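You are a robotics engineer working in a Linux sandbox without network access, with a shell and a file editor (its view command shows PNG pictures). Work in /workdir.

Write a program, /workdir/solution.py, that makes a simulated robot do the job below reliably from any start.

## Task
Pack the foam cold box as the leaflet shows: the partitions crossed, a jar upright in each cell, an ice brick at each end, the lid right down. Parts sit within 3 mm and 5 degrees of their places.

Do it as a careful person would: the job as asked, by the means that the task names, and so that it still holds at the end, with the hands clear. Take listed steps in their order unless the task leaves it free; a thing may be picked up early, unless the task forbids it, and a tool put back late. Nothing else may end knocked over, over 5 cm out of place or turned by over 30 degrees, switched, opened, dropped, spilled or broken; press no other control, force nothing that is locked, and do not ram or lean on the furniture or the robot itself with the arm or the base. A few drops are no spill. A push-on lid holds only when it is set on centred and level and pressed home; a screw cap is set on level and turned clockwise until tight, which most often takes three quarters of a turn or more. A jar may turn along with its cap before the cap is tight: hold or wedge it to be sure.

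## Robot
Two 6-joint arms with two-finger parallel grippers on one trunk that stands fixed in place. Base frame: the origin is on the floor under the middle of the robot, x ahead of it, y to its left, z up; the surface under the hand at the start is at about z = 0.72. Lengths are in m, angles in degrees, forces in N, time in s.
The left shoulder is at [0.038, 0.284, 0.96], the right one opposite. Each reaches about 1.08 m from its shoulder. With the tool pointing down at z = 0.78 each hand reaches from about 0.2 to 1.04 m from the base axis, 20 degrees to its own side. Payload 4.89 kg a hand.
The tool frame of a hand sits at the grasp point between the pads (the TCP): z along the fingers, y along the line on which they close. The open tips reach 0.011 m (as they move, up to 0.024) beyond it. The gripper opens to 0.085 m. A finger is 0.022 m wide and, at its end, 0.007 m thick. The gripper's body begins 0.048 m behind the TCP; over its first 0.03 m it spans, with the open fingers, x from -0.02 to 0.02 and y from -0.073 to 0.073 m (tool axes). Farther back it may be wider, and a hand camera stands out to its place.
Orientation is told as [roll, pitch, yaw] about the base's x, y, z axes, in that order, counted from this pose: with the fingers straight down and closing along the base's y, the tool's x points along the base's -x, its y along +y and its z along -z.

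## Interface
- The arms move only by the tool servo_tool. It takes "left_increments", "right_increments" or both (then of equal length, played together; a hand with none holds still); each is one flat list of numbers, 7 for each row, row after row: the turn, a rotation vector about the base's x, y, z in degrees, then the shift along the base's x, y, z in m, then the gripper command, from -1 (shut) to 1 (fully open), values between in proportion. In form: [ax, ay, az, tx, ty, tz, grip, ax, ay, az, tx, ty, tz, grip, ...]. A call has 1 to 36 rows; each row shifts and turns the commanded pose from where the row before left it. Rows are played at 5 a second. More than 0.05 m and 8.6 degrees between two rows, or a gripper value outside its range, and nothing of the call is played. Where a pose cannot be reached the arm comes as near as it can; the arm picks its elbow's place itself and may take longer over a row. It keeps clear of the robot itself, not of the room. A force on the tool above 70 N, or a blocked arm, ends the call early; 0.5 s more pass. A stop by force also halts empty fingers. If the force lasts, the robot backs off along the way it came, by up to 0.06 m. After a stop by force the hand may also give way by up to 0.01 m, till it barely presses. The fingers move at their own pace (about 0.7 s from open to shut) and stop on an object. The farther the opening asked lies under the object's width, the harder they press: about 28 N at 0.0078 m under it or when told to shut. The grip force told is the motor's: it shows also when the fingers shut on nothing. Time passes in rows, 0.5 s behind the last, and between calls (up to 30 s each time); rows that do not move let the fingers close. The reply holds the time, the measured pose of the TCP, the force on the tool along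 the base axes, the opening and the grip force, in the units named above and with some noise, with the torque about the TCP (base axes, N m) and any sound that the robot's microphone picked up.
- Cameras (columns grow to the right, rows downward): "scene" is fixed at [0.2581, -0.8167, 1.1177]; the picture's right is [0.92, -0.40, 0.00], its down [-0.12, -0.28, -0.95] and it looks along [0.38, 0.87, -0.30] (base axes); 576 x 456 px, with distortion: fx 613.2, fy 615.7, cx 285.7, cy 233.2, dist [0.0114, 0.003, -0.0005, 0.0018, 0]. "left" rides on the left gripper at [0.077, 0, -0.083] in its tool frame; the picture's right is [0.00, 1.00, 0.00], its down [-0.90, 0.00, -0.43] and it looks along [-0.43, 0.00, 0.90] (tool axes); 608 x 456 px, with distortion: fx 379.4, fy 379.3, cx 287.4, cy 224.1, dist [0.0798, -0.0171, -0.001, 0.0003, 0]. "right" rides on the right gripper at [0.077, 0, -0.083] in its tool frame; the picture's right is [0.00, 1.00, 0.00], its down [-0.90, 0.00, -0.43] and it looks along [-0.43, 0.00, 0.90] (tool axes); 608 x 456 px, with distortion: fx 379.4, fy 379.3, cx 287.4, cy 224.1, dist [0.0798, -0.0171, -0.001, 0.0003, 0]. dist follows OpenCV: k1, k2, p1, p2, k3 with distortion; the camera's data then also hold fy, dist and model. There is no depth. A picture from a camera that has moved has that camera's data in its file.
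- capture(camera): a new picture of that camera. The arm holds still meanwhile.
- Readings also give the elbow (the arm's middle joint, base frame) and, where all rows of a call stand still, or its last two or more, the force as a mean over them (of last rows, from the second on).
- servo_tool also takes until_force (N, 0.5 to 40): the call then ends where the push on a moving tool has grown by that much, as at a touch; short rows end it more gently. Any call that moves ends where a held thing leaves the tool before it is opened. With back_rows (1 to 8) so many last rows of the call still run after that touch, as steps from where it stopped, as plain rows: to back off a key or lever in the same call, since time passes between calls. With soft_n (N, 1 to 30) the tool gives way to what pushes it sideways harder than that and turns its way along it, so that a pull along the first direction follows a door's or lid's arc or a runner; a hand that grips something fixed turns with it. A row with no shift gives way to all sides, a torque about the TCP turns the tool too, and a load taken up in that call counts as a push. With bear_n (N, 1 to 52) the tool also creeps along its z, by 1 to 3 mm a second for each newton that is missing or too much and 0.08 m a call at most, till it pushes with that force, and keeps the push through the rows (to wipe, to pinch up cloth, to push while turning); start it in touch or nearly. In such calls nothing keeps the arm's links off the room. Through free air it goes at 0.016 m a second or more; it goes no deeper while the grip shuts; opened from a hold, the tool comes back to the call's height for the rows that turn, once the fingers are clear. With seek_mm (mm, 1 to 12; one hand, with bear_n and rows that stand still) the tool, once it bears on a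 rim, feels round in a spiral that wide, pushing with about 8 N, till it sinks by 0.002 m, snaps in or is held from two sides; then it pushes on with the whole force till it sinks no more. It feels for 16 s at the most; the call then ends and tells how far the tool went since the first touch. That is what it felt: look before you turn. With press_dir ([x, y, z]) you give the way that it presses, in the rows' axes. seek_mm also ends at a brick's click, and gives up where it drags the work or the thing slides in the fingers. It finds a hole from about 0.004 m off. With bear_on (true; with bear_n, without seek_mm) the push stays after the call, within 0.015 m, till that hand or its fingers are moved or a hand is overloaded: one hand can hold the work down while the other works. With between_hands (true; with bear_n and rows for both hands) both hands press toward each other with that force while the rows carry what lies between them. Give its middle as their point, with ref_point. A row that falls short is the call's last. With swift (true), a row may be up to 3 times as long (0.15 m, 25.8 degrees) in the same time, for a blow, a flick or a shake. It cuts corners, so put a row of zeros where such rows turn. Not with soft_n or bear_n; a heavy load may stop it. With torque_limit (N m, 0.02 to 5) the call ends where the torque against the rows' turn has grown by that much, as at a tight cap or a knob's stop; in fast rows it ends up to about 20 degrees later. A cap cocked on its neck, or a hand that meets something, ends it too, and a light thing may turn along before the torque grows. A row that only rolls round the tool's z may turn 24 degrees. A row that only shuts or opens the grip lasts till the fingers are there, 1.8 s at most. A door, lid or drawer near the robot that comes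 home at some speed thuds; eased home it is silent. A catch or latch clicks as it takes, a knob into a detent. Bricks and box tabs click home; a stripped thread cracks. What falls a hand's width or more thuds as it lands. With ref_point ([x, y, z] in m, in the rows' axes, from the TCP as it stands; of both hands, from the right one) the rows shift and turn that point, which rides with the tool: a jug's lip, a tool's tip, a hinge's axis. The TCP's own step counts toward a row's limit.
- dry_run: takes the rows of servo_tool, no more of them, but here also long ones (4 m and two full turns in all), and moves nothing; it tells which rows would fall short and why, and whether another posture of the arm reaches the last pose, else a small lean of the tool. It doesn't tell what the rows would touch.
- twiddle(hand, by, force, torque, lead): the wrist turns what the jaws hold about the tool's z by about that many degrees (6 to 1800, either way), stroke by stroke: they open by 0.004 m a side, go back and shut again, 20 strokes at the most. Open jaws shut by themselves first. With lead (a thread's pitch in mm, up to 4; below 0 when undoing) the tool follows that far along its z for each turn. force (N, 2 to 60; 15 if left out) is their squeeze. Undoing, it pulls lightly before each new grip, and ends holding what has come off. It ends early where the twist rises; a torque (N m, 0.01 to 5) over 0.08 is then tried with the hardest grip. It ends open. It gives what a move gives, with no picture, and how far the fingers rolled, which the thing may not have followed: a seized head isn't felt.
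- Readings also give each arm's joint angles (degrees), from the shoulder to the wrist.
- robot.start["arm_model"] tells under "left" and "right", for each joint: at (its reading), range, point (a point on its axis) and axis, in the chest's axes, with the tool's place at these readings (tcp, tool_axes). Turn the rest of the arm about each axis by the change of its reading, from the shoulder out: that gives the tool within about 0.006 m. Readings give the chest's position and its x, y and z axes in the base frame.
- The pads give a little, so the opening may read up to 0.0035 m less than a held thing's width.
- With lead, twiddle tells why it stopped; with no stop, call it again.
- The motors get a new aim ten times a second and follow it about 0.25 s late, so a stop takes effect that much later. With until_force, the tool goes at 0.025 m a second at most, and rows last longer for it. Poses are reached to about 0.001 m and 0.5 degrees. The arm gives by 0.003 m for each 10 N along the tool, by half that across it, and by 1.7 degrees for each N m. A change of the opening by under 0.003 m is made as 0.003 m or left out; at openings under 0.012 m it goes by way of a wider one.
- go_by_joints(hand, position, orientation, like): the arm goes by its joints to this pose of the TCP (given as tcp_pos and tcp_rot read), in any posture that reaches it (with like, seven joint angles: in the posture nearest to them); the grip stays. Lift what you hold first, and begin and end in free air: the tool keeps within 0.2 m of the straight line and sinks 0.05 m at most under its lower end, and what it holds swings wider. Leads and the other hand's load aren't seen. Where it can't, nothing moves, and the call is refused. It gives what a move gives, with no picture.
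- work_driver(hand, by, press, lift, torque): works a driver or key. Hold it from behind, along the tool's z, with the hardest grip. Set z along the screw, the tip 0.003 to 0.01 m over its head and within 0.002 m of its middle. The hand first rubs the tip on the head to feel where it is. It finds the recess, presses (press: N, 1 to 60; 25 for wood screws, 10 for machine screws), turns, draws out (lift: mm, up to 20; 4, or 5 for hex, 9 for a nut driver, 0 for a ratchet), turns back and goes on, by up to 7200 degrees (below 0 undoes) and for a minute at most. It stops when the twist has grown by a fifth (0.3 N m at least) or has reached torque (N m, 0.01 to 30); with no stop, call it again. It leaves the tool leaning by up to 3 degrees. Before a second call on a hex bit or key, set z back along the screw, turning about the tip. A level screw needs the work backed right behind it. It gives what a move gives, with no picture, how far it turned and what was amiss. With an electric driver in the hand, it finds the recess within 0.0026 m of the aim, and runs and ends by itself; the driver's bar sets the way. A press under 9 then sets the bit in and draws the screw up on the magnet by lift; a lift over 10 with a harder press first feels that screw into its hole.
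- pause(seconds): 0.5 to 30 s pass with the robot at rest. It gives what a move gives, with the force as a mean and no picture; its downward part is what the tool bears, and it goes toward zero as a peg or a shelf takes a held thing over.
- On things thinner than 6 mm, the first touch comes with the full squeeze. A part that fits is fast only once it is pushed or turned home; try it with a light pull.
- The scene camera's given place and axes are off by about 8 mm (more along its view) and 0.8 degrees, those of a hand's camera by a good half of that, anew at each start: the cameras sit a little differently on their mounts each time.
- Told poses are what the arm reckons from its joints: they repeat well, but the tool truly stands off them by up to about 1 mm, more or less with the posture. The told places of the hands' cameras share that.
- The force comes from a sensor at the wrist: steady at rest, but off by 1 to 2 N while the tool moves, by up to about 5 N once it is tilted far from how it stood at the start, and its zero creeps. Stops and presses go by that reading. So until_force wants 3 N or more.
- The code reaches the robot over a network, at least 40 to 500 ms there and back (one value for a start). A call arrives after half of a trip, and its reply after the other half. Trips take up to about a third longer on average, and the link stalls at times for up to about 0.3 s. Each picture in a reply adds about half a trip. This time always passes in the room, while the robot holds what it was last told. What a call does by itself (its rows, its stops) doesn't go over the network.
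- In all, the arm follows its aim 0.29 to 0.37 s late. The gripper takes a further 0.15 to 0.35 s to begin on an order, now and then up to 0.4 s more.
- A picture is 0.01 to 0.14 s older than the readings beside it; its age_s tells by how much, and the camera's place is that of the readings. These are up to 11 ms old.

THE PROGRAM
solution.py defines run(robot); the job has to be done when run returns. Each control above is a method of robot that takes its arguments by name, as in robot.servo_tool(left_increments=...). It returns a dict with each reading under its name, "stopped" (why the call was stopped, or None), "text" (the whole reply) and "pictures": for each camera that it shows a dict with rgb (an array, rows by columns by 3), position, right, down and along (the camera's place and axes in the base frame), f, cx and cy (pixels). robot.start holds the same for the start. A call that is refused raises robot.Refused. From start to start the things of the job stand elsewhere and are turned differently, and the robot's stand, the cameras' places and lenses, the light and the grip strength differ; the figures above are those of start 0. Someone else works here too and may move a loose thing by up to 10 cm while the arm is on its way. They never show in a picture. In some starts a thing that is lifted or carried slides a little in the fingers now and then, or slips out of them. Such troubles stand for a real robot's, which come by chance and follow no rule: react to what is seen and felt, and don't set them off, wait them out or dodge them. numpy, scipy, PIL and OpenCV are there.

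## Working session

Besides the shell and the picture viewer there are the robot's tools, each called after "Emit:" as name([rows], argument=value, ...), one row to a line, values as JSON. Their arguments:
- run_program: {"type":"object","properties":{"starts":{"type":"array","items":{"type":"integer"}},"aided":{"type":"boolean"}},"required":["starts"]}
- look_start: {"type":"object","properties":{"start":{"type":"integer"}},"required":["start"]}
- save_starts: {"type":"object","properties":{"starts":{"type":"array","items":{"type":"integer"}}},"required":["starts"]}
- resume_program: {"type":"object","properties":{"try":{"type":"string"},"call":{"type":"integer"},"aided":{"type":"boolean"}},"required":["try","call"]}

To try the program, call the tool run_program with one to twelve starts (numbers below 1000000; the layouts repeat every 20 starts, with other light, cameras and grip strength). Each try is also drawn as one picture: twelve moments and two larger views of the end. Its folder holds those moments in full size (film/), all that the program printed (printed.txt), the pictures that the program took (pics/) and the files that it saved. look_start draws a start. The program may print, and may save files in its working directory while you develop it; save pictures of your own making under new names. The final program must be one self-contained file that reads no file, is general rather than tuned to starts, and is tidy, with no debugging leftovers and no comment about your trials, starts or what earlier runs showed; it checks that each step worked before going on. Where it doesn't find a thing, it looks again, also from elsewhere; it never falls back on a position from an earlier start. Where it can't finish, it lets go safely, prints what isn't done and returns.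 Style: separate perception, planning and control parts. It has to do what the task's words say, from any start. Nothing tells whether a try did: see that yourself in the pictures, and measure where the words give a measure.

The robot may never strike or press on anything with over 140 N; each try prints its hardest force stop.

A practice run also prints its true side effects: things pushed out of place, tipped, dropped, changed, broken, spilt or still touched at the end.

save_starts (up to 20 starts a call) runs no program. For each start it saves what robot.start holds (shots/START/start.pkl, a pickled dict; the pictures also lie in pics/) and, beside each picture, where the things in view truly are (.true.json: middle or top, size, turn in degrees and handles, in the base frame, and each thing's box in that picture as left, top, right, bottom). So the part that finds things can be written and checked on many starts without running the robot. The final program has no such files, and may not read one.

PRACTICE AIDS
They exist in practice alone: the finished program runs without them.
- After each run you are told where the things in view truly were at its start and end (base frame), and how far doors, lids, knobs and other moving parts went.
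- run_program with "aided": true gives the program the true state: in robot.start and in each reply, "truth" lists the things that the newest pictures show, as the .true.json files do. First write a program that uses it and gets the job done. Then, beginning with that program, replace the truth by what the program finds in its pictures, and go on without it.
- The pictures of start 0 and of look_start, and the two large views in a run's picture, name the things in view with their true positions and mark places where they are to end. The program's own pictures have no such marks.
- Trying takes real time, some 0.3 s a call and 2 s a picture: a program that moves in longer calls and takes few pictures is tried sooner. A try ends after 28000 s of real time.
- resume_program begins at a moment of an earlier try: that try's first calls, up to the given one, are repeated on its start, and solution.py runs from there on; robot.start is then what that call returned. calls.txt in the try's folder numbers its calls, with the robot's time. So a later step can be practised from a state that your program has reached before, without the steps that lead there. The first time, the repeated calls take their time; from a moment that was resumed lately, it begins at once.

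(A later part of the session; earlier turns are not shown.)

```bash
cd /workdir && cat src/c_vision.py
```

```text
class View:
    """A hand camera's picture, with the parts of it that are hidden."""

    def __init__(self, picture, mount=np.eye(4)):
        u, _, vt = np.linalg.svd(np.array([picture["right"], picture["down"], picture["along"]], float).T)
        self.told = frame(picture["position"], u @ vt)
        self.pose = self.told @ mount
        self.focal = np.array([picture["f"], picture.get("fy", picture["f"])])
        self.centre = np.array([picture["cx"], picture["cy"]])
        self.distortion = picture.get("dist", np.zeros(5))
        self.rgb = cv2.GaussianBlur(np.asarray(picture["rgb"], np.float32), (0, 0), 0.7)
        self.clear = np.zeros(self.rgb.shape[:2], np.float32)
        self.clear[3:-3, 3:-3] = 1
        self.channels = {}

    def flat(self, points, camera=None):
        """Points as an ideal camera of focal length 1 sees them."""
        camera = self.pose if camera is None else camera
        local = (points - camera[:3, 3]) @ camera[:3, :3]
        return local[..., :2] / np.maximum(local[..., 2:], 0.005)

    def project(self, points, camera=None):
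        x, y = np.moveaxis(self.flat(points, camera), -1, 0)
        k1, k2, p1, p2, k3 = self.distortion
        r2 = np.minimum(x * x + y * y, 1.5)
        radial = 1 + r2 * (k1 + r2 * (k2 + r2 * k3))
        bent = [x * radial + 2 * p1 * x * y + p2 * (r2 + 2 * x * x),
                y * radial + 2 * p2 * x * y + p1 * (r2 + 2 * y * y)]
        return np.stack(bent, -1) * self.focal + self.centre

    def hide(self, points, margin=6):
        hull = cv2.convexHull(np.clip(self.project(points), -5000, 5000).astype(np.int32))
        cv2.fillConvexPoly(self.clear, hull, 0)
        cv2.polylines(self.clear, [hull], True, 0, 2 * margin)

    def hide_fingers(self, tool, opening):
        tip, inner = tip_length(opening), opening / 2
        finger = [(0.011, inner, tip), (0.011, inner + 0.008, tip), (0.014, inner + 0.016, tip - 0.016),
                  (0.016, inner + 0.02, tip - 0.04), (-0.011, inner, tip), (-0.02, inner, -0.048)]
        linkage = [(0.02, inner, tip - 0.04), (0.02, inner + 0.03, tip - 0.04), (0.02, 0.075, -0.048),
                   (-0.02, 0.075, -0.048), (-0.02, inner - 0.012, -0.048)]
        for part, side in itertools.product((finger, linkage), (-1, 1)):
            self.hide(apply(tool, np.array(part) * (1, side, 1)))

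    def channel(self, name):
        if name not in self.channels:
            total = self.rgb.sum(axis=2) + 20
            self.channels[name] = np.log(total) if name == "light" else self.rgb @ np.float32(HUES[name]) / total
        return self.channels[name]

    def colour(self):
        """Each pixel's colour as in COLOURS, without the picture's cast."""
        levels, brightness = np.log(self.rgb + 6), self.rgb.sum(axis=2)
        colour = levels[..., ::2] - levels[..., 1:2]
        neutral = (np.abs(colour).max(axis=2) < 0.35) & (brightness >= np.median(brightness))
        return colour - (np.median(colour[neutral], axis=0) if neutral.any() else 0)

    def paints(self):
        """How much each pixel looks like each paint, from -1 to 1; near 0 where it is too dark to tell."""
        likeness = []
        for first, last, width in COLOURS.values():
            span, offset = np.subtract(last, first), self.colour - first
            offset = offset - np.clip(offset @ span / (span @ span), 0, 1)[..., None] * span
            likeness.append(2 / (1 + ((offset ** 2).sum(axis=2) / width ** 2) ** 3) - 1)
        plain = np.minimum(-np.max(likeness, axis=0), 0.1)
        return np.float32([plain, *likeness] * np.clip(self.rgb.sum(axis=2) / 50 - 0.3, 0, 1))

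    def without_parts(self):
        """The same view with everything hidden that has the colours of the jars and bricks."""
        vivid = cv2.morphologyEx(np.uint8(self.paints[0] < -0.3), cv2.MORPH_OPEN, np.ones((5, 5)))
        view = copy.copy(self)
        view.clear = self.clear * (cv2.dilate(cv2.morphologyEx(vivid, cv2.MORPH_CLOSE, np.ones((25, 25))), np.ones((5, 5))) == 0)
        return view


def sample(image, pixels):
    """Interpolates an image at pixel positions of any shape; zero outside it."""
    grid = np.float32(np.clip(pixels, -100, 5000)).reshape(len(pixels), -1, 2)
    return cv2.remap(image, grid[..., 0], grid[..., 1], cv2.INTER_LINEAR).reshape(pixels.shape[:-1])


def outline(piece, pose, view, spacing):
    """Points of the piece's silhouette, about `spacing` pixels apart, and its direction at them."""
    flat = view.flat(apply(pose, piece.points)) * view.focal
    ring = cv2.convexHull(np.float32(flat), returnPoints=False)[:, 0]
    ring = np.append(ring, ring[0])
    run = np.append(0, np.cumsum(np.linalg.norm(np.diff(flat[ring], axis=0), axis=1)))
    count = int(np.clip(run[-1] / spacing, 16, 400))
    stations = (np.arange(count) + 0.5) * run[-1] / count
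    side = np.searchsorted(run, stations) - 1
    corners = piece.points[ring]
    along = corners[side + 1] - corners[side]
    points = corners[side] + along * ((stations - run[side]) / np.diff(run)[side])[:, None]
    return points, along / np.linalg.norm(along, axis=1, keepdims=True)


def outward(start, end):
    """Unit normals of an outline's steps from `start` to `end`."""
    step = end - start
    return step[:, ::-1] * (1, -1) / np.maximum(np.linalg.norm(step, axis=1, keepdims=True), 1e-12)


@dataclass
class Edges:
    """Visible outline points of a shape and the edges found beside them."""
    points: np.ndarray
    normals: np.ndarray
    pixels: np.ndarray
    found: np.ndarray
    visible: float

    def misfit(self, view, pose, camera=None):
        return ((view.project(apply(pose, self.points), camera) - self.pixels) * self.normals).sum(axis=1)


def find_edges(shape, pose, view, reach, floor=-np.inf):
    """Looks `reach` pixels to both sides of the outline above the height `floor`."""
    offsets = np.arange(-reach - 1, reach + 1.1, 0.5)
    columns, total = [], 0
    for piece in shape.pieces:
        points, along = outline(piece, pose, view, spacing=5)
        placed = apply(pose, points)
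        pixels = view.project(placed)
        normals = outward(pixels, view.project(apply(pose, points + 1e-4 * along)))
        total += np.sum(placed[:, 2] > floor)
        keep = (placed[:, 2] > floor) & (sample(view.clear, pixels[:, None])[:, 0] > 0.99)
        if not keep.any():
            continue
        points, pixels, normals = points[keep], pixels[keep], normals[keep]
        across = pixels[:, None] + offsets[:, None] * normals[:, None]
        strip = across[:, :, None] + np.arange(-2, 3)[:, None] * (normals[:, ::-1] * (1, -1))[:, None, None]
        profile = sample(view.channel(piece.channel), strip).mean(axis=2)
        slope = piece.sign * (profile[:, :-2] - profile[:, 2:]) / EDGE_SLOPE[piece.channel]
        before, middle, after = slope[:, :-2], slope[:, 1:-1], slope[:, 2:]
        peak = (middle > 1) & (middle >= before) & (middle > after) & (sample(view.clear, across)[:, 2:-2] > 0.5)
        merit = peak * np.sqrt(np.abs(middle)) * np.exp(-(offsets[2:-2] / reach) ** 2)
        best = np.arange(len(points)), merit.argmax(axis=1)
        bend = np.minimum(before[best] - 2 * middle[best] + after[best], -1e-6)
        offset = offsets[2:-2][best[1]] + 0.25 * np.clip((before[best] - after[best]) / bend, -1, 1)
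        columns.append((points, normals, pixels + offset[:, None] * normals, merit[best] > 0))
    if not columns:
        return Edges(np.zeros((0, 3)), np.zeros((0, 2)), np.zeros((0, 2)), np.zeros(0, bool), 0.0)
    points, normals, pixels, found = (np.concatenate(column) for column in zip(*columns))
    return Edges(points, normals, pixels, found, len(points) / total)


@dataclass
class Fit:
    pose: np.ndarray
    visible: float      # the share of the outline that is in view
    support: float      # the share of that which lies on edges
    weakest: float      # the same, for the ends or the sides alone, whichever is less
    edges: Edges = field(repr=False)


LEVEL = np.array([0.01, 0.01, 0.0002, 0.02, 0.02, 5.0])
FREE = np.array([0.01, 0.01, 0.005, 1.5, 1.5, 5.0])


def refine(shape, pose, view, leeway=LEVEL, reaches=(8, 5, 3, 2.5, 2.5), floor=-np.inf, more_views=()):
    """Draws a pose onto the picture's edges; `leeway` is how far it may be off along and about its axes."""
    pivot = upright(z=shape.top)
    leeway = np.array(leeway) * ((1, 1, 1, 1, 1, 1e-3) if shape.round else 1)

    def moved(step):
        return pose @ pivot @ nudge(step * leeway) @ upright(z=-shape.top)

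    step = np.zeros(6)
    for reach in reaches:
        seen = [(find_edges(shape, moved(step), each, reach, floor), each) for each in (view, *more_views)]
        misfit, *others = (np.concatenate([edges.misfit(each, trial) for edges, each in seen])
                           for trial in map(moved, [step, *(step + 0.01 * np.eye(6))]))
        slopes = (others - misfit).T / 0.01
        found, change = np.concatenate([edges.found for edges, _ in seen]), np.zeros(6)
        for scale in np.geomspace(reach, reach / 4, 5):
            weights = 0.3 * found / (1 + ((misfit + slopes @ change) / scale) ** 2) ** 2
            weighted = slopes.T * weights
            change = np.linalg.solve(weighted @ slopes + np.eye(6), -weighted @ misfit - step)
        step += change
    return judge(shape, moved(step), view, floor)


def judge(shape, pose, view, floor=-np.inf):
    edges = find_edges(shape, pose, view, 2.5, floor)
    misfit = edges.misfit(view, pose)
    edges.found &= np.abs(misfit) < 1.6
    glare = sample(view.channel("light"), edges.pixels[:, None])[:, 0] > np.log(755) if len(misfit) else False
    weights = np.where(glare & ~edges.found, 0.33, 1.0)
    support = edges.found.sum() / max(weights.sum(), 1)
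    say = np.array([edges.misfit(view, pose @ upright(*shift)) - misfit for shift in np.eye(2) * 1e-4]) ** 2
    say *= weights / (say.sum(axis=0) + 1e-12)
    weakest = np.min((say @ edges.found + 3 * support) / (say.sum(axis=1) + 3))
    return Fit(pose, edges.visible, support, weakest, edges)


class Plan:
    """A view redrawn as seen from straight above, true to scale at one height."""
    CELL = 0.002

    def __init__(self, view, height, centre, half):
        self.view, self.height = view, height
        self.size = 2 * int(half / self.CELL) + 1
        self.corner = np.asarray(centre[:2]) - self.size // 2 * self.CELL
        rows, columns = np.mgrid[:self.size, :self.size] * self.CELL
        self.pixels = view.project(np.stack([columns + self.corner[0], rows + self.corner[1],
                                             np.full_like(rows, height)], -1))
        self.clear = cv2.erode(np.float32(sample(view.clear, self.pixels) > 0.99), np.ones((5, 5)))
        self.fields = {}

    def cells(self, points):
        eye = self.view.pose[:3, 3]
        on_plane = eye + (points - eye) * ((self.height - eye[2]) / (points[:, 2:] - eye[2]))
        return (on_plane[:, :2] - self.corner) / self.CELL

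    def directions(self, name):
        """Which way the channel grows at each cell: a unit vector at an edge, shorter elsewhere."""
        if name not in self.fields:
            image = sample(cv2.GaussianBlur(self.view.channel(name), (0, 0), 1.0), self.pixels)
            growth = np.stack([cv2.Sobel(image, -1, 1, 0), cv2.Sobel(image, -1, 0, 1)], -1) / 8
            length = np.sqrt((growth ** 2).sum(axis=2) + (1.5 * EDGE_SLOPE[name]) ** 2)
            self.fields[name] = cv2.GaussianBlur(growth * (self.clear / length)[..., None], (0, 0), 0.7)
        return self.fields[name]

    def likeness(self, shape, pose, span, floor):
        """How well the shape's outline agrees with the edges, for shifts of up to `span` cells."""
        total, count = np.zeros((2 * span + 1, 2 * span + 1), np.float32), 1
        for piece in shape.pieces:
            points, along = outline(piece, pose, self.view, spacing=9)
            placed = apply(pose, points)
            above = placed[:, 2] > floor
            cells = self.cells(placed[above])
            normals = outward(cells, self.cells(apply(pose, points + 1e-4 * along)[above]))
            directions = self.directions(piece.channel)
            windows = np.lib.stride_tricks.sliding_window_view(directions, total.shape, axis=(0, 1))
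            first = np.clip(np.round(cells).astype(int) - span, 0, len(windows) - 1)
            total += piece.sign * np.tensordot(np.float32(normals), windows[first[:, 1], first[:, 0]], 2)
            count += len(cells)
        return total / count


def detect(shape, view, centre, radius, yaws=None, rest=None, leeway=LEVEL, floor=-np.inf, most=8):
    """Fits of the shape standing within `radius` of `centre`, the likeliest first."""
    rest = shape.rest if rest is None else rest
    extent = np.linalg.norm(shape.points[:, :2], axis=1).max()
    if shape.round:
        yaws = [0.0]
    elif yaws is None:
        yaws = np.arange(0, 180, np.degrees(0.006 / extent))
    span = int(min(radius, 0.04) / Plan.CELL)
    plan = Plan(view, rest + shape.top, centre, radius + extent + 0.1)
    tiles = int(np.ceil(radius / 0.08 - 0.5))
    guesses = []
    for shift in itertools.product(np.arange(-tiles, tiles + 1) * 0.08, repeat=2):
        x, y = np.add(centre[:2], shift)
        if np.any(np.abs(view.flat(np.array([x, y, plan.height]))) > (0.9, 0.7)):
            continue
        scores = np.array([plan.likeness(shape, upright(x, y, rest, yaw), span, floor) for yaw in yaws])
        best = scores.max(axis=0)
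        for row, column in np.argwhere((best > 0.2) & (best == cv2.dilate(best, np.ones((7, 7))))):
            guesses.append((best[row, column], upright(x + (column - span) * Plan.CELL, y + (row - span) * Plan.CELL,
                                                       rest, yaws[scores[:, row, column].argmax()])))
    fits = []
    for _, guess in sorted(guesses, key=lambda guess: -guess[0]):
        if len(fits) < most and all(apart(guess, fit.pose) > 0.012 for fit in fits):
            fits.append(refine(shape, guess, view, leeway, (5, 3, 2.5, 2.5), floor))
    return sorted(fits, key=lambda fit: -fit.support * np.sqrt(fit.visible))


def convincing(shape, fit, view):
    if fit.support < shape.sure or fit.weakest < 0.75 * shape.sure or fit.visible < 0.2:
        return False
    if shape.rival is None:
        return True
    yaws = yaw_of(fit.pose) + np.array([-2, 0, 2])
    return not any(rival.support > max(shape.rival.sure, fit.support - 0.04)
                   for rival in detect(shape.rival, view, fit.pose[:3, 3], 0.024, yaws, most=2))


def spot(shape, view, guess, leeway=LEVEL, rises=(0.0,), wanted=lambda pose: True, wide=True):
    """The thing at or near a guessed pose, or else the nearest one in the picture; None if there is none."""
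    def search(radius, yaws, most):
        fits = [fit for rise in rises
                for fit in detect(shape, view, guess[:3, 3], radius, yaws, guess[2, 3] + rise, leeway, most=most)]
        if yaws is not None:
            fits.append(refine(shape, guess, view, leeway, (5, 3, 2.5, 2.5)))
        return [fit for fit in fits if wanted(fit.pose) and convincing(shape, fit, view)]

    fits = search(0.024, yaw_of(guess) + np.arange(-6, 7, 1.5), 2)
    if not fits and wide:
        fits = search(0.16, None, 6)
    if not fits:
        return None
    nearest = min(fits, key=lambda fit: apart(fit.pose, guess))
    best = max((fit for fit in fits if apart(fit.pose, nearest.pose) < 0.03), key=lambda fit: fit.support)
    if abs(wrap(yaw_of(best.pose) - yaw_of(guess), period=360)) > 90:
        best.pose = best.pose @ upright(yaw=180)
    return best


def lettered(pose, view):
    """Whether the two lines of blue print show on a lid at this pose."""
    x = np.linspace(-0.06, 0.06, 80)[:, None]
    y = np.add.outer(np.add.outer((-0.047, 0.047), (-0.014, 0, 0.014)), np.linspace(-0.004, 0.004, 5))
    points = np.stack(np.broadcast_arrays(x, y[:, :, None], LID.top), -1)
    pixels = view.project(apply(pose, points))
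    blue, light = (sample(view.channel(name), pixels).reshape(2, 3, 4, -1).mean(axis=3) for name in ("blue", "light"))
    return np.mean((blue[:, 1] - blue[:, ::2].max(axis=1) > 0.01) & (light.max(axis=1) - light[:, 1] < 0.5)) > 0.7


def find_lid(views, guess, radius):
    """The lid's pose near a guessed one, whether it lies level or leans on something; None if it doesn't show."""
    def starts(view):
        yield guess
        for roll, rise in ((0, 0), (0, 0.05), (-28, 0.035), (28, 0.035)):
            lean = tipped(LID, np.eye(4), roll, 0)
            leaning = replace(LID, pieces=[replace(piece, points=apply(lean, piece.points)) for piece in LID.pieces])
            for fit in detect(leaning, view, guess[:3, 3], radius, rest=LID.rest + rise, most=3):
                yield from (tipped(LID, fit.pose @ lean, 0, pitch) for pitch in (0, 15, -15))

    leeway = (0.02, 0.02, 0.02, 12, 12, 8)
    for view in views:
        fits = [refine(LID, pose, view, leeway, (20, 12, 8, 5, 3, 2.5, 2.5)) for pose in starts(view)]
        fits = [fit for fit in fits if fit.support > 0.62 and lettered(fit.pose, view)]
        if fits:
            others = [other for other in views if other is not view]
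            pose = max(fits, key=lambda fit: fit.support).pose
            pose = refine(LID, pose, view, leeway, (12, 8, 5, 3, 2.5, 2.5), more_views=others).pose
            return levelled(pose) if tilt_of(pose) < 1 else pose
    return None


def fit_held(shape, view, pose):
    """A part in the fingers, which may have slid down and swung since it was at `pose`."""
    leeway, best = (0.002, 0.001, 0.004, 0.3, 1.5, 0.5), None
    for swing in (0, -6, 6, -12, 12):
        for slide in np.arange(0, 0.017, 0.004):
            fit = refine(shape, upright(z=-slide) @ tipped(shape, pose, 0, swing), view, leeway)
            best = fit if best is None or fit.support > best.support + 0.05 * bool(swing) else best
        if best.support > 0.8:
            break
    return best


def clings(shape, view, pose, gap):
    """Whether a part let go at `pose` has gone aside with one of the fingers, which opened by the vector `gap`."""
    leeway = (0.001, 0.0007, 0.001, 0.3, 0.3, 0.3)
    stayed, *aside = (refine(shape, frame(side * gap) @ pose, view, leeway, (4, 2.5, 2.5)) for side in (0, -1, 1))
    return max(fit.support for fit in aside) > max(stayed.support, 0.6)


def fit_packed(shape, view, pose):
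    """A part standing in the box at about `pose`, by what shows of its top; None if it isn't there."""
    floor = pose[2, 3] + shape.top - (0.016 if shape.round else 0.006)
    leeway = (0.003, 0.003, 0.0002, 0.02, 0.02, 2.0)
    fits = detect(shape, view, pose[:3, 3], 0.012, [yaw_of(pose)], pose[2, 3], leeway, floor, most=1)
    best = max(fits + [refine(shape, pose, view, leeway, (5, 3, 2.5, 2.5), floor)], key=lambda fit: fit.support)
    return best if best.support > 0.5 else None


def calibrate(views, fits):
    """The camera's true place on its mount and the box's pose, from views of the box; also the misfit in pixels."""
    leeway = np.array([0.004, 0.004, 0.007, 0.5, 0.5, 0.5])
    corners = BOX.pieces[0].points
    seen = [view.project(apply(fit.pose, corners)) for view, fit in zip(views, fits)]
    first = upright(*fits[0].pose[:2, 3], TABLE, yaw_of(fits[0].pose))

    def unpack(values):
        return nudge(values[:6] * leeway), first @ upright(values[6] / 100, values[7] / 100, 0, values[8])

    def misfits(values):
        mount, box = unpack(values)
        return np.concatenate([(view.project(apply(box, corners), view.told @ mount) - pixels).ravel()
                               for view, pixels in zip(views, seen)])

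    values = least_squares(lambda values: np.append(misfits(values), values[:6]), np.zeros(9), loss="soft_l1").x
    return (*unpack(values), np.sqrt(np.mean(misfits(values) ** 2)))


# ============================================================================
# Perception of a part that has fallen and may lie any way up: by its colours.
# ============================================================================

def cloud(scene, spacing):
    """Surface points of a list of (shape, pose), and their paints."""
    return (np.vstack([apply(pose, shape.skin(spacing)[0]) for shape, pose in scene]),
            np.concatenate([shape.skin(spacing)[2] for shape, _ in scene]))


class Traces:
    """The colours in a view that the known scene does not account for, and how far off that scene is."""

    def __init__(self, shape, view, scene):
        self.view, self.eye = view, view.pose[:3, 3]
        points, paints = cloud(scene, 0.002)
        ranges = np.linalg.norm(points - self.eye, axis=1)
        nearest = np.full(view.clear.shape, 1e5, np.float32)
        np.minimum.at(nearest, self.pixels(points), np.round(ranges * 1000) * 8 + paints)
        nearest = cv2.erode(nearest, np.ones((5, 5)))
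        self.range = np.where(view.clear > 0.5, nearest // 8 / 1000, 0)
        likeness = view.paints * view.clear
        for paint in range(1, len(PAINTS)):
            expected = cv2.dilate(np.uint8(nearest % 8 == paint), np.ones((7, 7))) > 0
            likeness[paint, expected] = np.minimum(likeness[paint, expected], 0)
        self.likeness = np.array([cv2.GaussianBlur(image, (0, 0), 2.0) for image in likeness])
        own = [paint for paint in set(shape.skin(0.008)[2]) if paint]
        self.coloured = np.float32(self.likeness[own].max(axis=0) > 0.3)

    def pixels(self, points):
        """Rows and columns; what is out of the picture falls on its hidden border."""
        pixels = np.clip(self.view.project(points) + 0.5, 0, np.array(self.view.clear.shape[::-1]) - 1).astype(int)
        return pixels[..., 1], pixels[..., 0]

    def haze(self, points):
        """How much of the shape's colours shows round each point."""
        return cv2.blur(self.coloured, (41, 41))[self.pixels(points)]

    def spill(self, points, normals):
        """How much of the shape's colours shows just outside the outline of a skin."""
        sight = self.eye - points
        rim = np.abs((sight * normals).sum(axis=-1)) < 0.3 * np.linalg.norm(sight, axis=-1)
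        return (rim * self.coloured[self.pixels(points + 0.008 * normals)]).sum(axis=-1) / (rim.sum(axis=-1) + 1)

    def compare(self, points, normals, paints):
        """The picture area that each point of a skin stands for, and how well its paint is matched."""
        sight = self.eye - points
        ranges = np.linalg.norm(sight, axis=-1)
        pixels = self.pixels(points)
        facing = np.maximum((sight * normals).sum(axis=-1), 0) / ranges * (ranges < self.range[pixels] + 0.005)
        return facing / ranges ** 2, np.maximum(self.likeness[(paints, *pixels)], -np.minimum(4 * facing ** 2, 1))


def fit_fallen(shape, views, scene, around, half_x, half_y, loose):
    """The pose of a part that is not in the known scene, in a rectangle round a pose; None if none shows.

    One that is `loose`, out of the box, has to show all of its colours.
    """
    traces = [Traces(shape, view, scene) for view in views]
    random = np.random.default_rng(0)

    def voxels(points):
        cells = (points - on_table(around)[:3, 3] + (0.36, 0.36, 0.003)) / 0.003
        return tuple(np.moveaxis(np.clip(cells, 0, (239, 239, 79)).astype(int), -1, 0))

    taken = np.zeros((240, 240, 80), bool)
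    taken[..., 0] = taken[voxels(cloud(scene, 0.002)[0])] = True
    ground = cv2.dilate(np.float32((taken * np.arange(80)).max(axis=2)), np.ones((5, 5)))

    def compare(places, turns, spacing):
        """As in Traces, with how far each pose is in doubt: smaller than what shows, inside something or in the air."""
        points, normals, paints = shape.skin(spacing)
        points, normals = (points - shape.middle) @ turns.mT + places[..., None, :], normals @ turns.mT
        area, match = np.moveaxis([trace.compare(points, normals, paints) for trace in traces], 1, 0)
        spill = np.mean([trace.spill(points, normals) for trace in traces], axis=0)
        cells = voxels(points - 0.004 * normals)
        hovering = np.maximum((cells[2] - ground[cells[:2]]).min(axis=-1) - 5, 0) / 6
        return area, match, paints, 1.5 * spill + 4 * taken[cells].mean(axis=-1) + hovering ** 2

    def merit(places, turns, spacing):
        area, match, _, doubt = compare(places, turns, spacing)
        gain = (area * match).sum(axis=(0, -1))
        return gain - doubt * np.abs(gain)

    def moved(places, turns, steps):
        twists = Rotation.from_rotvec(0.35 * steps[..., 3:].reshape(-1, 3)).as_matrix()
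        return places + 0.01 * steps[..., :3], turns @ twists.reshape(*steps.shape[:-1], 3, 3)

    places = apply(on_table(around), random.uniform((-half_x, -half_y, 0.013), (half_x, half_y, 0.125), (40000, 3)))
    pull = np.mean([trace.haze(places) for trace in traces], axis=0)
    if pull.max() < 0.15:
        return None
    places = random.choice(places, 2000, p=pull ** 3 / np.sum(pull ** 3))
    turns = Rotation.random(len(places), random).as_matrix()
    merits = merit(places, turns, 0.008)
    for size, keep in zip(np.geomspace(1, 0.15, 20), np.geomspace(80, 8, 20).astype(int)):
        best = np.argsort(-merits)[:keep]
        steps = random.normal(size=(keep, 24, 6)) * size
        steps[:, :2] = 0
        places, turns = moved(places[best, None], turns[best, None], steps)
        turns[:, 1] = turns[:, 1] @ DOWN
        merits = merit(places, turns, 0.008)
        best = np.arange(keep), merits.argmax(axis=1)
        places, turns, merits = places[best], turns[best], merits[best]
    place, turn = places[merits.argmax()], turns[merits.argmax()]
    step, spread = np.zeros(6), 0.1 * np.eye(6)
    for _ in range(16):
        steps = random.multivariate_normal(step, spread, 100)
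        best = steps[np.argsort(-merit(*moved(place, turn, steps), 0.003))[:16]]
        step, spread = best.mean(axis=0), (best - step).T @ (best - step) / len(best)
    place, turn = moved(place, turn, step)
    area, match, paints, doubt = compare(place, turn, 0.004)
    matched = np.array([(area * match)[:, paints == paint].sum(axis=1) for paint in set(paints) if paint])
    share = matched.sum(axis=0) / (area[:, paints > 0].sum(axis=1) + 1e-9) * (1 - doubt)
    pose = frame(place - turn @ shape.middle, turn)
    _note(shape, np.median(matched.sum(axis=0)), np.median(share), pose)
    if np.median(matched.sum(axis=0)) < 120 or np.median(share) < 0.25 or (loose and matched.sum(axis=1).min() < 0):
        return None
    return pose


def sharpen(shape, pose, views):
    """Draws a fallen part's pose onto the edges in several views, and tells a brick's top by its white cap."""
    def worth(pose):
        return sum(judge(outlined, pose, view).edges.found.sum() for view in views)

    def capped(pose):
        cap = apply(pose, disc(0.004, shape.top + 0.001))
        sights = [relative(pose, view.pose)[:3, 3] - (0, 0, shape.top) for view in views]
        blues = [sample(view.paints[PAINTS.index("blue")], view.project(cap)[:, None]).mean() for view in views]
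        return -sum(max(sight[2] / np.linalg.norm(sight), 0) * blue for sight, blue in zip(sights, blues))

    outlined = FALLEN_JAR if shape is JAR else replace(shape, pieces=shape.pieces[:1])
    leeway = (0.003, 0.003, 0.003, 5, 5, 5)
    pose = max([pose] + [refine(outlined, pose, views[0], leeway, (reach, 6, 4, 2.5, 2.5), more_views=views[1:]).pose
                         for reach in (6, 14)], key=worth)
    return pose if shape.round else max(pose, pose @ frame((0, 0, shape.top), DOWN), key=capped)


def find_clutter(views, scene, centre):
    """Points round `centre` that a thing outside the scene takes up: two views show its colour and none denies it."""
    level = np.arange(-0.14, 0.141, 0.004)
    points = np.stack(np.meshgrid(level + centre[0], level + centre[1], TABLE + np.arange(0.01, 0.06, 0.004)), -1)
    votes = np.zeros((2, *points.shape[:-1]))
    for view in views:
        for shape, pose in scene:
            view.hide(apply(pose, shape.points))
        warmth, pixels = view.colour @ (1, -1), view.project(points)
        votes += [sample(view.clear * np.float32(np.where(sign * warmth > 0.4, 1, -2)), pixels) for sign in (1, -1)]
    return points[votes.max(axis=0) > 1.5]


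def _note(*a):
    pass
```

```bash
cd /workdir && cat src/a_geometry.py src/b_shapes.py src/d_plan.py
```

```text
import copy
import functools
import itertools
from collections import Counter
from dataclasses import dataclass, field, replace

import cv2
import numpy as np
from scipy.optimize import least_squares
from scipy.spatial.transform import Rotation

# ============================================================================
# Geometry: poses are 4 x 4 matrices, lengths are in m, angles in degrees.
# ============================================================================

TABLE = 0.72
DOWN = np.diag([-1.0, 1.0, -1.0])
CAMERA_PLACE = np.array([0.077, 0.0, -0.083])
FULL_OPENING = 0.085


def frame(position=(0, 0, 0), rotation=np.eye(3)):
    pose = np.eye(4)
    pose[:3, :3], pose[:3, 3] = rotation, position
    return pose


def upright(x=0.0, y=0.0, z=0.0, yaw=0.0):
    return frame((x, y, z), Rotation.from_euler("z", yaw, degrees=True).as_matrix())


def nudge(step):
    """Pose for a shift step[:3] and a rotation vector step[3:]."""
    return frame(step[:3], cv2.Rodrigues(np.radians(step[3:]))[0])


def apply(pose, points):
    return np.asarray(points) @ pose[:3, :3].T + pose[:3, 3]


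def relative(origin, pose):
    return np.linalg.inv(origin) @ pose


def yaw_of(pose):
    return np.degrees(np.arctan2(pose[1, 0], pose[0, 0]))


def tilt_of(pose):
    return np.degrees(np.arccos(np.clip(pose[2, 2], -1, 1)))


def twist_of(tool):
    """A tool's yaw, apart from its lean."""
    *_, z, w = Rotation.from_matrix(tool[:3, :3] @ DOWN).as_quat(canonical=True)
    return np.degrees(2 * np.arctan2(z, w))


def wrap(angle, about=0.0, period=180.0):
    return (angle - about + period / 2) % period - period / 2 + about


def apart(a, b):
    """Level distance between two poses."""
    return np.linalg.norm(a[:2, 3] - b[:2, 3])


def alike(a, b):
    """1 for equal poses, falling toward 0 as they differ by more than 0.03 m or 40 degrees."""
    change = relative(a, b)
    angle = np.degrees(Rotation.from_matrix(change[:3, :3]).magnitude())
    return np.exp(-(np.linalg.norm(change[:3, 3]) / 0.03) ** 2 - (angle / 40) ** 2)


def levelled(pose):
    return upright(*pose[:3, 3], yaw_of(pose))


def on_table(pose):
    return upright(*pose[:2, 3], TABLE, yaw_of(pose))


def tip_length(opening):
    """How far the finger tips reach beyond the TCP."""
    return np.interp(opening, [0.026, 0.048, 0.06, 0.085], [0.023, 0.022, 0.019, 0.011])


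# ============================================================================
# Perception: things are known by the outlines of their convex pieces.
# ============================================================================

# Mixes of red, green and blue in which a colour stands out from what is round it.
HUES = {"tan": (1.0, -0.5, -0.5), "gold": (-0.6, 1.6, -1.0), "blue": (-1.0, 0.0, 1.0)}
# The least change per pixel that counts as an edge.
EDGE_SLOPE = {"light": 0.022, "tan": 0.012, "gold": 0.012, "blue": 0.016}
# Colours as the logarithms of red and of blue over green: the two ends of each one's range, and its width.
COLOURS = {"gold": ((0.18, -0.55), (0.28, -1.3), 0.12), "orange": ((0.51, -0.22), (0.74, -1.3), 0.115),
           "blue": ((-0.46, 0.37), (-1.0, 0.55), 0.24)}
PAINTS = ["plain", *COLOURS]


def rectangle(half_x, half_y, z):
    return np.array([(x, y, z) for x in (-half_x, half_x) for y in (-half_y, half_y)])


def disc(radius, z):
    angles = np.linspace(0, 2 * np.pi, 48, endpoint=False)
    return np.c_[radius * np.cos(angles), radius * np.sin(angles), np.full(48, z)]


def rounded_block(half_x, half_y, bottom, top, radius):
    octant = np.array([step for step in itertools.product(range(5), repeat=3) if sum(step) == 4], float)
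    octant *= radius / np.linalg.norm(octant, axis=1, keepdims=True)
    corner = np.array([half_x, half_y, (top - bottom) / 2]) - radius + octant
    corners = [corner * signs for signs in itertools.product((-1, 1), repeat=3)]
    return np.vstack(corners) + (0, 0, (top + bottom) / 2)


def card_corners(half):
    profile = [(half - 0.004, 0), (half, 0.004), (half, 0.046), (half - 0.004, 0.05)]
    return np.array([(side * x, y, z) for x, z in profile for side in (-1, 1) for y in (-0.0018, 0.0018)])


@dataclass(eq=False)
class Piece:
    """A convex set of points; `sign` is 1 if it has more of the channel than its surroundings."""
    points: np.ndarray
    channel: str
    sign: int = 1


@dataclass
class Solid:
    """An upright block, or a cylinder if it has no half_y."""
    half_x: float
    half_y: float
    bottom: float
    top: float
    paint: str = "plain"
    x: float = 0.0
    y: float = 0.0

    def distance(self, points):
        """From its surface to the points; negative inside."""
        x, y, z = np.moveaxis(points - (self.x, self.y, (self.bottom + self.top) / 2), -1, 0)
        level = [np.abs(x) - self.half_x, np.abs(y) - self.half_y] if self.half_y else [np.hypot(x, y) - self.half_x]
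        beyond = np.array(level + [np.abs(z) - (self.top - self.bottom) / 2])
        return np.linalg.norm(np.maximum(beyond, 0), axis=0) + np.minimum(beyond.max(axis=0), 0)


def distance_to(solids, points):
    return np.min([solid.distance(points) for solid in solids], axis=0)


def skin(solids, spacing, middle=0.0):
    """Evenly spread points of a body's surface, with their normals and the numbers of their paints."""
    extent = np.max([(abs(solid.x) + solid.half_x, abs(solid.y) + (solid.half_y or solid.half_x),
                      max(solid.top - middle, middle - solid.bottom)) for solid in solids], axis=0)
    axes = [np.arange(-count, count + 1) * spacing for count in np.ceil(extent / spacing)]
    grid = np.stack(np.meshgrid(*axes), -1).reshape(-1, 3) + (0, 0, middle)
    points = grid[np.abs(distance_to(solids, grid) - 1e-6) < spacing / 2]
    normals = np.stack([distance_to(solids, points + step) - distance_to(solids, points - step)
                        for step in np.eye(3) * 1e-4], -1)
    normals /= np.linalg.norm(normals, axis=1, keepdims=True) + 1e-12
    points = points - normals * distance_to(solids, points)[:, None]
    paints = np.array([PAINTS.index(solid.paint) for solid in solids])
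    return points, normals, paints[np.argmin([solid.distance(points) for solid in solids], axis=0)]


@dataclass(eq=False)
class Shape:
    """A kind of thing, with its origin under its middle and x along its length."""
    name: str
    pieces: list
    solids: list
    top: float              # height of its upper face
    rest: float             # where its foot is expected before it is packed
    sure: float             # support from which a fit counts as the thing
    round: bool = False
    rival: object = None    # another shape that this one's outline partly fits
    bulk: object = None     # points that span it, where the pieces don't

    @property
    def points(self):
        return np.vstack([piece.points for piece in self.pieces]) if self.bulk is None else self.bulk

    @property
    def middle(self):
        return np.array([0, 0, self.top / 2])

    @functools.cache
    def skin(self, spacing):
        return skin(self.solids, spacing, self.top / 2)


def top_of(shape, pose):
    return apply(pose, (0, 0, shape.top))


def foot_of(shape, pose):
    """The height of a thing's lowest point."""
    return apply(pose, shape.points)[:, 2].min()


def tipped(shape, pose, roll, pitch):
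    """The pose turned about the middle of the thing's top."""
    return pose @ nudge((0, 0, shape.top, roll, pitch, 0)) @ upright(z=-shape.top)


BOX = Shape("box", top=0.07, rest=TABLE, sure=0.66, pieces=[
    Piece(rectangle(0.1067, 0.0618, 0.07), "light", -1),
    Piece(rectangle(0.1125, 0.0671, 0.07), "light"),
    Piece(rounded_block(0.1254, 0.0804, 0, 0.062, 0.009), "light"),
    *[Piece(rectangle(0.004, 0.0278, 0.0495) + (x, y, 0), "light") for x in (-0.072, 0.072) for y in (-0.0322, 0.0322)]],
    solids=[Solid(0.125, 0.08, 0, 0.014)] + [solid for side in (-1, 1) for solid in (
        Solid(0.009, 0.08, 0, 0.061, x=side * 0.116), Solid(0.003, 0.067, 0, 0.07, x=side * 0.11),
        Solid(0.125, 0.009, 0, 0.061, y=side * 0.071), Solid(0.112, 0.003, 0, 0.07, y=side * 0.065),
        Solid(0.004, 0.07, 0, 0.0495, x=side * 0.072))])
SHADED_BOX = replace(BOX, sure=0.54)     # as seen from close by, in the shadow of the hand
LID = Shape("lid", top=0.045, rest=TABLE + 0.009, sure=0.72, rival=BOX, pieces=[
    Piece(rounded_block(0.1251, 0.0801, 0, 0.045, 0.009), "light"),
    Piece(rounded_block(0.0443, 0.0123, 0.054, 0.06, 0.003), "light")],
    solids=[Solid(0.125, 0.08, 0, 0.045), Solid(0.044, 0.012, 0, 0.06)])
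LONG_CARD = Shape("long partition", top=0.05, rest=TABLE + 0.009, sure=0.74, pieces=[
    Piece(card_corners(0.0752), "tan")],
    solids=[Solid(0.075, 0.0018, 0, 0.05)])
SHORT_CARD = Shape("short partition", top=0.05, rest=TABLE + 0.009, sure=0.7, rival=LONG_CARD, pieces=[
    Piece(card_corners(0.0592), "tan")],
    solids=[Solid(0.059, 0.0018, 0, 0.05)])
JAR = Shape("jar", top=0.072, rest=TABLE + 0.004, sure=0.68, round=True, pieces=[
    Piece(np.vstack([disc(0.023, 0.0575), disc(0.023, 0.071), disc(0.0218, 0.0722)]), "gold")],
    bulk=np.vstack([disc(0.025, 0), disc(0.025, 0.05), disc(0.023, 0.072)]),
    solids=[Solid(0.02399, 0, 0, 0.071, "orange"), Solid(0.024, 0, 0.011, 0.041), Solid(0.024, 0, 0.0575, 0.072, "gold")])
FALLEN_JAR = replace(JAR, pieces=[
    *JAR.pieces, Piece(np.vstack([disc(0.022, 0), disc(0.0245, 0.003), disc(0.025, 0.0135)]), "tan")])
BRICK = Shape("ice brick", top=0.066, rest=TABLE + 0.004, sure=0.66, pieces=[
    Piece(rounded_block(0.056, 0.0132, 0, 0.066, 0.005), "blue"),
    Piece(np.vstack([disc(0.008, 0.066), disc(0.008, 0.0706)]), "blue", -1)],
    solids=[Solid(0.0552, 0.0126, 0.0006, 0.0654, "blue"), Solid(0.008, 0, 0.05, 0.0706)])


# ============================================================================
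# Planning: where the parts go, how they are held and from where they are seen.
# ============================================================================

FLOOR = 0.014       # the box's floor above its foot
LID_SEAT = 0.062    # the lid's foot above the box's when it is right down
CARRY = TABLE + 0.104   # a carried part's foot clears everything on the table at this height
TRAVEL = TABLE + 0.16   # and so does an empty hand with its TCP at this one


@dataclass
class Handling:
    height: float           # of the TCP above the part's foot
    approach: float         # opening on the way down
    widths: tuple           # least and greatest opening read while it is held
    release: float          # opening to let go
    distance: float         # from which it is measured
    look_turn: float = 0.0  # the hand's yaw for that, from the part's
    along: float = 0.0      # of the TCP from the part's middle
    tolerance: float = 0.003    # how far from its place it may be seen to stand


# The long partition is held off its middle, so that the fingers pass the short one.
HANDLING = {
    SHORT_CARD: Handling(0.049, 0.016, (0.001, 0.005), release=0.018, distance=0.22, look_turn=90, tolerance=0.005),
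    LONG_CARD: Handling(0.049, 0.016, (0.001, 0.005), release=0.018, distance=0.22, look_turn=90, along=-0.02, tolerance=0.005),
    JAR: Handling(0.075, 0.066, (0.044, 0.049), release=0.056, distance=0.2, tolerance=0.002),
    BRICK: Handling(0.069, 0.046, (0.024, 0.028), release=0.036, distance=0.22, tolerance=0.0023),
    LID: Handling(0.069, 0.04, (0.012, 0.028), release=0.04, distance=0.32, look_turn=90),
}
PARTITIONS = (SHORT_CARD, LONG_CARD)


@dataclass(eq=False)
class Place:
    shape: Shape
    pose: np.ndarray    # in the box's frame


CONTENTS = [Place(SHORT_CARD, upright(0, 0, FLOOR, -90)), Place(LONG_CARD, upright(0, 0, FLOOR)),
            *[Place(JAR, upright(x, y, FLOOR, -90)) for y in (-0.0308, 0.0308) for x in (0.0348, -0.0348)],
            *[Place(BRICK, upright(x, 0, FLOOR, -90)) for x in (0.0905, -0.0905)]]
LID_PLACE = Place(LID, upright(z=LID_SEAT))

# Spots that together show one half of the table, for y on that side.
SWEEP = [(0.64, 0.3), (0.8, 0.3), (0.7, 0.02), (0.48, 0.3), (0.52, 0.02), (0.7, 0.54), (0.86, 0.06)]
# Distance, yaw and lean of views of the box.
OVERHEAD_VIEW = (0.29, 0, 0)
CALIBRATION_VIEWS = [(0.31, 70, 0), (0.31, -70, 0), (0.24, 0, 0), (0.26, -20, 20)]
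INSPECTION_VIEWS = [(0.26, 35, 20), (0.26, -35, 20)]
FALLEN_VIEWS = [(0.27, 65, 12), (0.27, 0, -44), (0.27, -65, 12)]


def pointing(position, yaw=0.0, lean=0.0):
    """A tool pose with the fingers down, leaning away from the camera's side by `lean`."""
    return frame(position, Rotation.from_euler("yz", [-lean, yaw], degrees=True).as_matrix() @ DOWN)


def viewpoint(target, distance, yaw=0.0, lean=0.0):
    """The tool pose that shows `target` in the part of the picture that the fingers leave free."""
    sight = CAMERA_PLACE + distance * np.array([-np.sin(np.radians(18)), 0, np.cos(np.radians(18))])
    tool = pointing((0, 0, 0), yaw, lean)
    tool[:3, 3] = target - tool[:3, :3] @ sight
    return tool


def box_viewpoint(box, distance, yaw, lean):
    return viewpoint(top_of(BOX, box), distance, wrap(yaw_of(box) - 90) + yaw, lean)


def at_height(pose, z):
    return upright(z=z - pose[2, 3]) @ pose


def facing(pose, yaw):
    """The pose itself or its half turn, whichever has its yaw nearer to `yaw`."""
    return pose if abs(wrap(yaw_of(pose) - yaw, period=360)) <= 90 else pose @ upright(yaw=180)


def tool_on_part(shape, lean):
    handling = HANDLING[shape]
    return pointing((handling.along, 0, handling.height), 0, lean)


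def inside(box, pose, margin=0.0):
    return bool(np.all(np.abs(relative(box, pose)[:2, 3]) - margin < (0.125, 0.08)))


def misplacement(shape, pose, target):
    """How far the worst point of a part is from where it belongs, seen from above."""
    if shape.round:
        return apart(pose, target)
    ends = np.outer((-1, 1), (shape.points[:, 0].max(), 0, 0))
    return np.linalg.norm((apply(facing(pose, yaw_of(target)), ends) - apply(target, ends))[:, :2], axis=1).max()


def consensus(shape, poses):
    """The mean of those sightings of a part that another one bears out; None if there are none."""
    agreed = [pose for pose in poses if sum(misplacement(shape, pose, other) < 0.003 for other in poses) > 1]
    if not agreed:
        return None
    return upright(*np.mean([pose[:3, 3] for pose in agreed], axis=0),
                   np.mean([wrap(yaw_of(pose), yaw_of(agreed[0])) for pose in agreed]))


# ============================================================================
# Planning for a fallen part: how to take it, turn it and stand it up again.
# ============================================================================

MOST_SLANT = 36     # a part can be stood up by a tool that leans so much from its axis


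@functools.cache
def gripper(width, opening):
    """The room that the hand takes up while it shuts from `opening` to `width`, in the tool's frame."""
    tip, inner, outer = tip_length(width), width / 2, opening / 2
    solids = [Solid(0.02, max(outer + 0.031, 0.062), -0.08, -0.048), Solid(0.045, 0, -0.2, -0.078),
              Solid(0.035, 0.025, -0.115, -0.062, x=0.068)]
    for half_x, thickness, back in ((0.011, 0.0075, 0), (0.011, 0.0135, 0.007), (0.02, 0.032, 0.039)):
        solids += [Solid(half_x, (outer + thickness - inner) / 2, -0.05, tip - back, y=side * (outer + thickness + inner) / 2)
                   for side in (-1, 1)]
    return Shape("gripper", [], solids, top=0, rest=0, sure=0)


def clearance(shape, pose, points):
    return distance_to(shape.solids, apply(np.linalg.inv(pose), points)).min()


@dataclass(eq=False)
class Grip:
    tool: np.ndarray    # in the part's frame
    width: float
    opening: float
    flaw: float         # grows as the hold is shallower, tighter to enter and farther off the part's middle

    def slant(self):
        return 180 - tilt_of(self.tool)

    @property
    def room(self):
        return gripper(self.width, self.opening)


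@functools.cache
def grips_on(shape):
    """The ways to hold a jar or a brick, from all sides."""
    if shape.round:
        pinches = [((0, 0, z), upright(yaw=yaw), 0.047 if z > 0.055 else 0.05)
                   for z in (0.007, 0.016, 0.028, 0.045, 0.063) for yaw in range(0, 360, 15)]
        pinches += [(shape.middle, nudge((0, 0, 0, roll, 0, 0)), shape.top) for roll in (-90, 90)]
    else:
        pinches = [((x, 0, z), upright(yaw=yaw), 0.026)
                   for x in (-0.049, -0.036, -0.018, 0, 0.018, 0.036, 0.049)
                   for z in (0.007, 0.02, 0.033, 0.046, 0.059) for yaw in (0, 180)]
        pinches += [((x, 0, 0.033), nudge((0, 0, 0, roll, 0, 0)), 0.066)
                    for x in (-0.049, -0.036, -0.023, 0.023, 0.036, 0.049) for roll in (-90, 90)]
    grips = []
    for (point, axes, width), angle, depth in itertools.product(pinches, range(0, 360, 15), (0.012, 0.005)):
        tool = frame(point) @ axes @ nudge((0, 0, 0, 0, angle, 0)) @ upright(z=depth - tip_length(width))
        if apply(np.linalg.inv(tool), shape.points)[:, 2].min() > -0.04:
            flaw = np.linalg.norm(np.subtract(point, shape.middle)) / 0.05 + (depth < 0.01) + 3 * (width > 0.07)
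            grips += [Grip(tool, width, min(width + gap, FULL_OPENING), flaw + tightness)
                      for gap, tightness in ((0.018, 0), (0.009, 0.8))]
    return grips


def unhindered(shape, pose, obstacles, tried):
    """A standing part's pose, turned if it is round, so that the usual grip passes its neighbours; None if it can't."""
    room = gripper(HANDLING[shape].widths[0], HANDLING[shape].approach)
    for yaw in (0, 90, 45, -45) if shape.round else (0,):
        tool = pose @ upright(yaw=yaw) @ tool_on_part(shape, 0)
        if clearance(room, tool, obstacles) > 0.002 and all(alike(tool, other) < 0.5 for other in tried):
            return pose @ upright(yaw=yaw)
    return None


def pickups(shape, pose, obstacles, tried, margin):
    """Grips that get at a part lying at `pose`, the best first; those like the `tried` tool poses come late."""
    def cost(grip):
        tool = pose @ grip.tool
        likeness = sum(alike(tool, other) for other in tried)
        handovers = np.digitize(grip.slant, (MOST_SLANT, 125))
        return grip.flaw + ((180 - tilt_of(tool)) / 18) ** 2 + (twist_of(tool) / 180) ** 2 + 2 * handovers + 3 * likeness

    obstacles = obstacles[np.linalg.norm(obstacles - pose[:3, 3], axis=1) < 0.22]
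    obstacles = np.vstack([obstacles, (0, 0, 0)])
    for grip in sorted((grip for grip in grips_on(shape) if tilt_of(pose @ grip.tool) > 138), key=cost):
        tool = pose @ grip.tool
        if (abs(twist_of(tool)) < 176 and apply(tool, grip.room.skin(0.004)[0])[:, 2].min() > TABLE + 0.007
                and clearance(grip.room, tool, obstacles) > margin):
            yield grip


def way_out(shape, pose, obstacles):
    """The level direction that leads a part away from what it lies against; None if it lies free."""
    local = apply(np.linalg.inv(pose), obstacles)
    near = local[distance_to(shape.solids, local) < 0.02]
    if not len(near):
        return None
    slope = [np.mean(distance_to(shape.solids, near - 0.001 * axis) - distance_to(shape.solids, near + 0.001 * axis))
             for axis in pose[:2, :3]]
    return np.append(slope, 0) / (np.linalg.norm(slope) + 1e-12)


@functools.cache
def handovers(shape, held, outward):
    """Grips that the hands take in turn till one can stand the part up, each with the part's turn for passing it.

    The two tools then lean toward each other, each from its own side. None if there is no such way.
    """
    if held.slant < MOST_SLANT:
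        return []
    giver = apply(held.tool, held.room.skin(0.005)[0])
    grips = [grip for grip in grips_on(shape) if grip.slant < held.slant - 25 and not MOST_SLANT < grip.slant < 70
             and -0.55 < grip.tool[:3, 2] @ held.tool[:3, 2] < 0.3]
    options = []
    for grip in sorted(grips, key=lambda grip: grip.flaw + grip.slant / 12)[:300]:
        half = np.arccos(grip.tool[:3, 2] @ held.tool[:3, 2]) / 2
        wanted = [(0, side * outward * np.sin(half), -np.cos(half)) for side in (-1, 1)]
        turn = frame(rotation=Rotation.align_vectors(wanted, [held.tool[:3, 2], grip.tool[:3, 2]])[0].as_matrix())
        twists = np.abs([twist_of(turn @ held.tool), twist_of(turn @ grip.tool)])
        room = min(clearance(grip.room, grip.tool, giver), 0.014) if twists.max() < 125 else 0
        if room > 0.005:
            options.append((grip.flaw + grip.slant / 12 + twists[1] / 180 - room / 0.005, grip, turn))
    for _, grip, turn in sorted(options, key=lambda option: option[0])[:6]:
        rest = handovers(shape, grip, -outward)
        if rest is not None:
            return [(grip, turn @ frame(-shape.middle)), *rest]
    return None


def resting_places(shape, grip, spots, obstacles):
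    """Poses in which to set a part down on these spots, the best first: upright if the grip allows, else as it hangs."""
    def option(spot, turn):
        pose = upright(*spot[:2, 3]) @ turn @ frame(-shape.middle)
        pose = upright(z=spot[2, 3] - foot_of(shape, pose)) @ pose
        room = min(clearance(shape, pose, obstacles), clearance(grip.room, pose @ grip.tool, obstacles), 0.02)
        return (twist_of(pose @ grip.tool) / 120) ** 2 - room / 0.003 if room > 0.003 else np.inf, pose

    options = []
    for rank, spot in enumerate(spots):
        if grip.slant < MOST_SLANT:
            turns = [upright(yaw=yaw_of(spot) + yaw) for yaw in range(0, 360, 30 if shape.round else 180)]
        else:
            turns = [frame(rotation=pointing((0, 0, 0), yaw)[:3, :3] @ grip.tool[:3, :3].T) for yaw in (-90, 90)]
        cost, pose = min((option(spot, turn) for turn in turns), key=lambda option: option[0])
        options.append((cost + rank / 8, pose))
    return [pose for cost, pose in sorted(options, key=lambda option: option[0]) if cost < np.inf]
```

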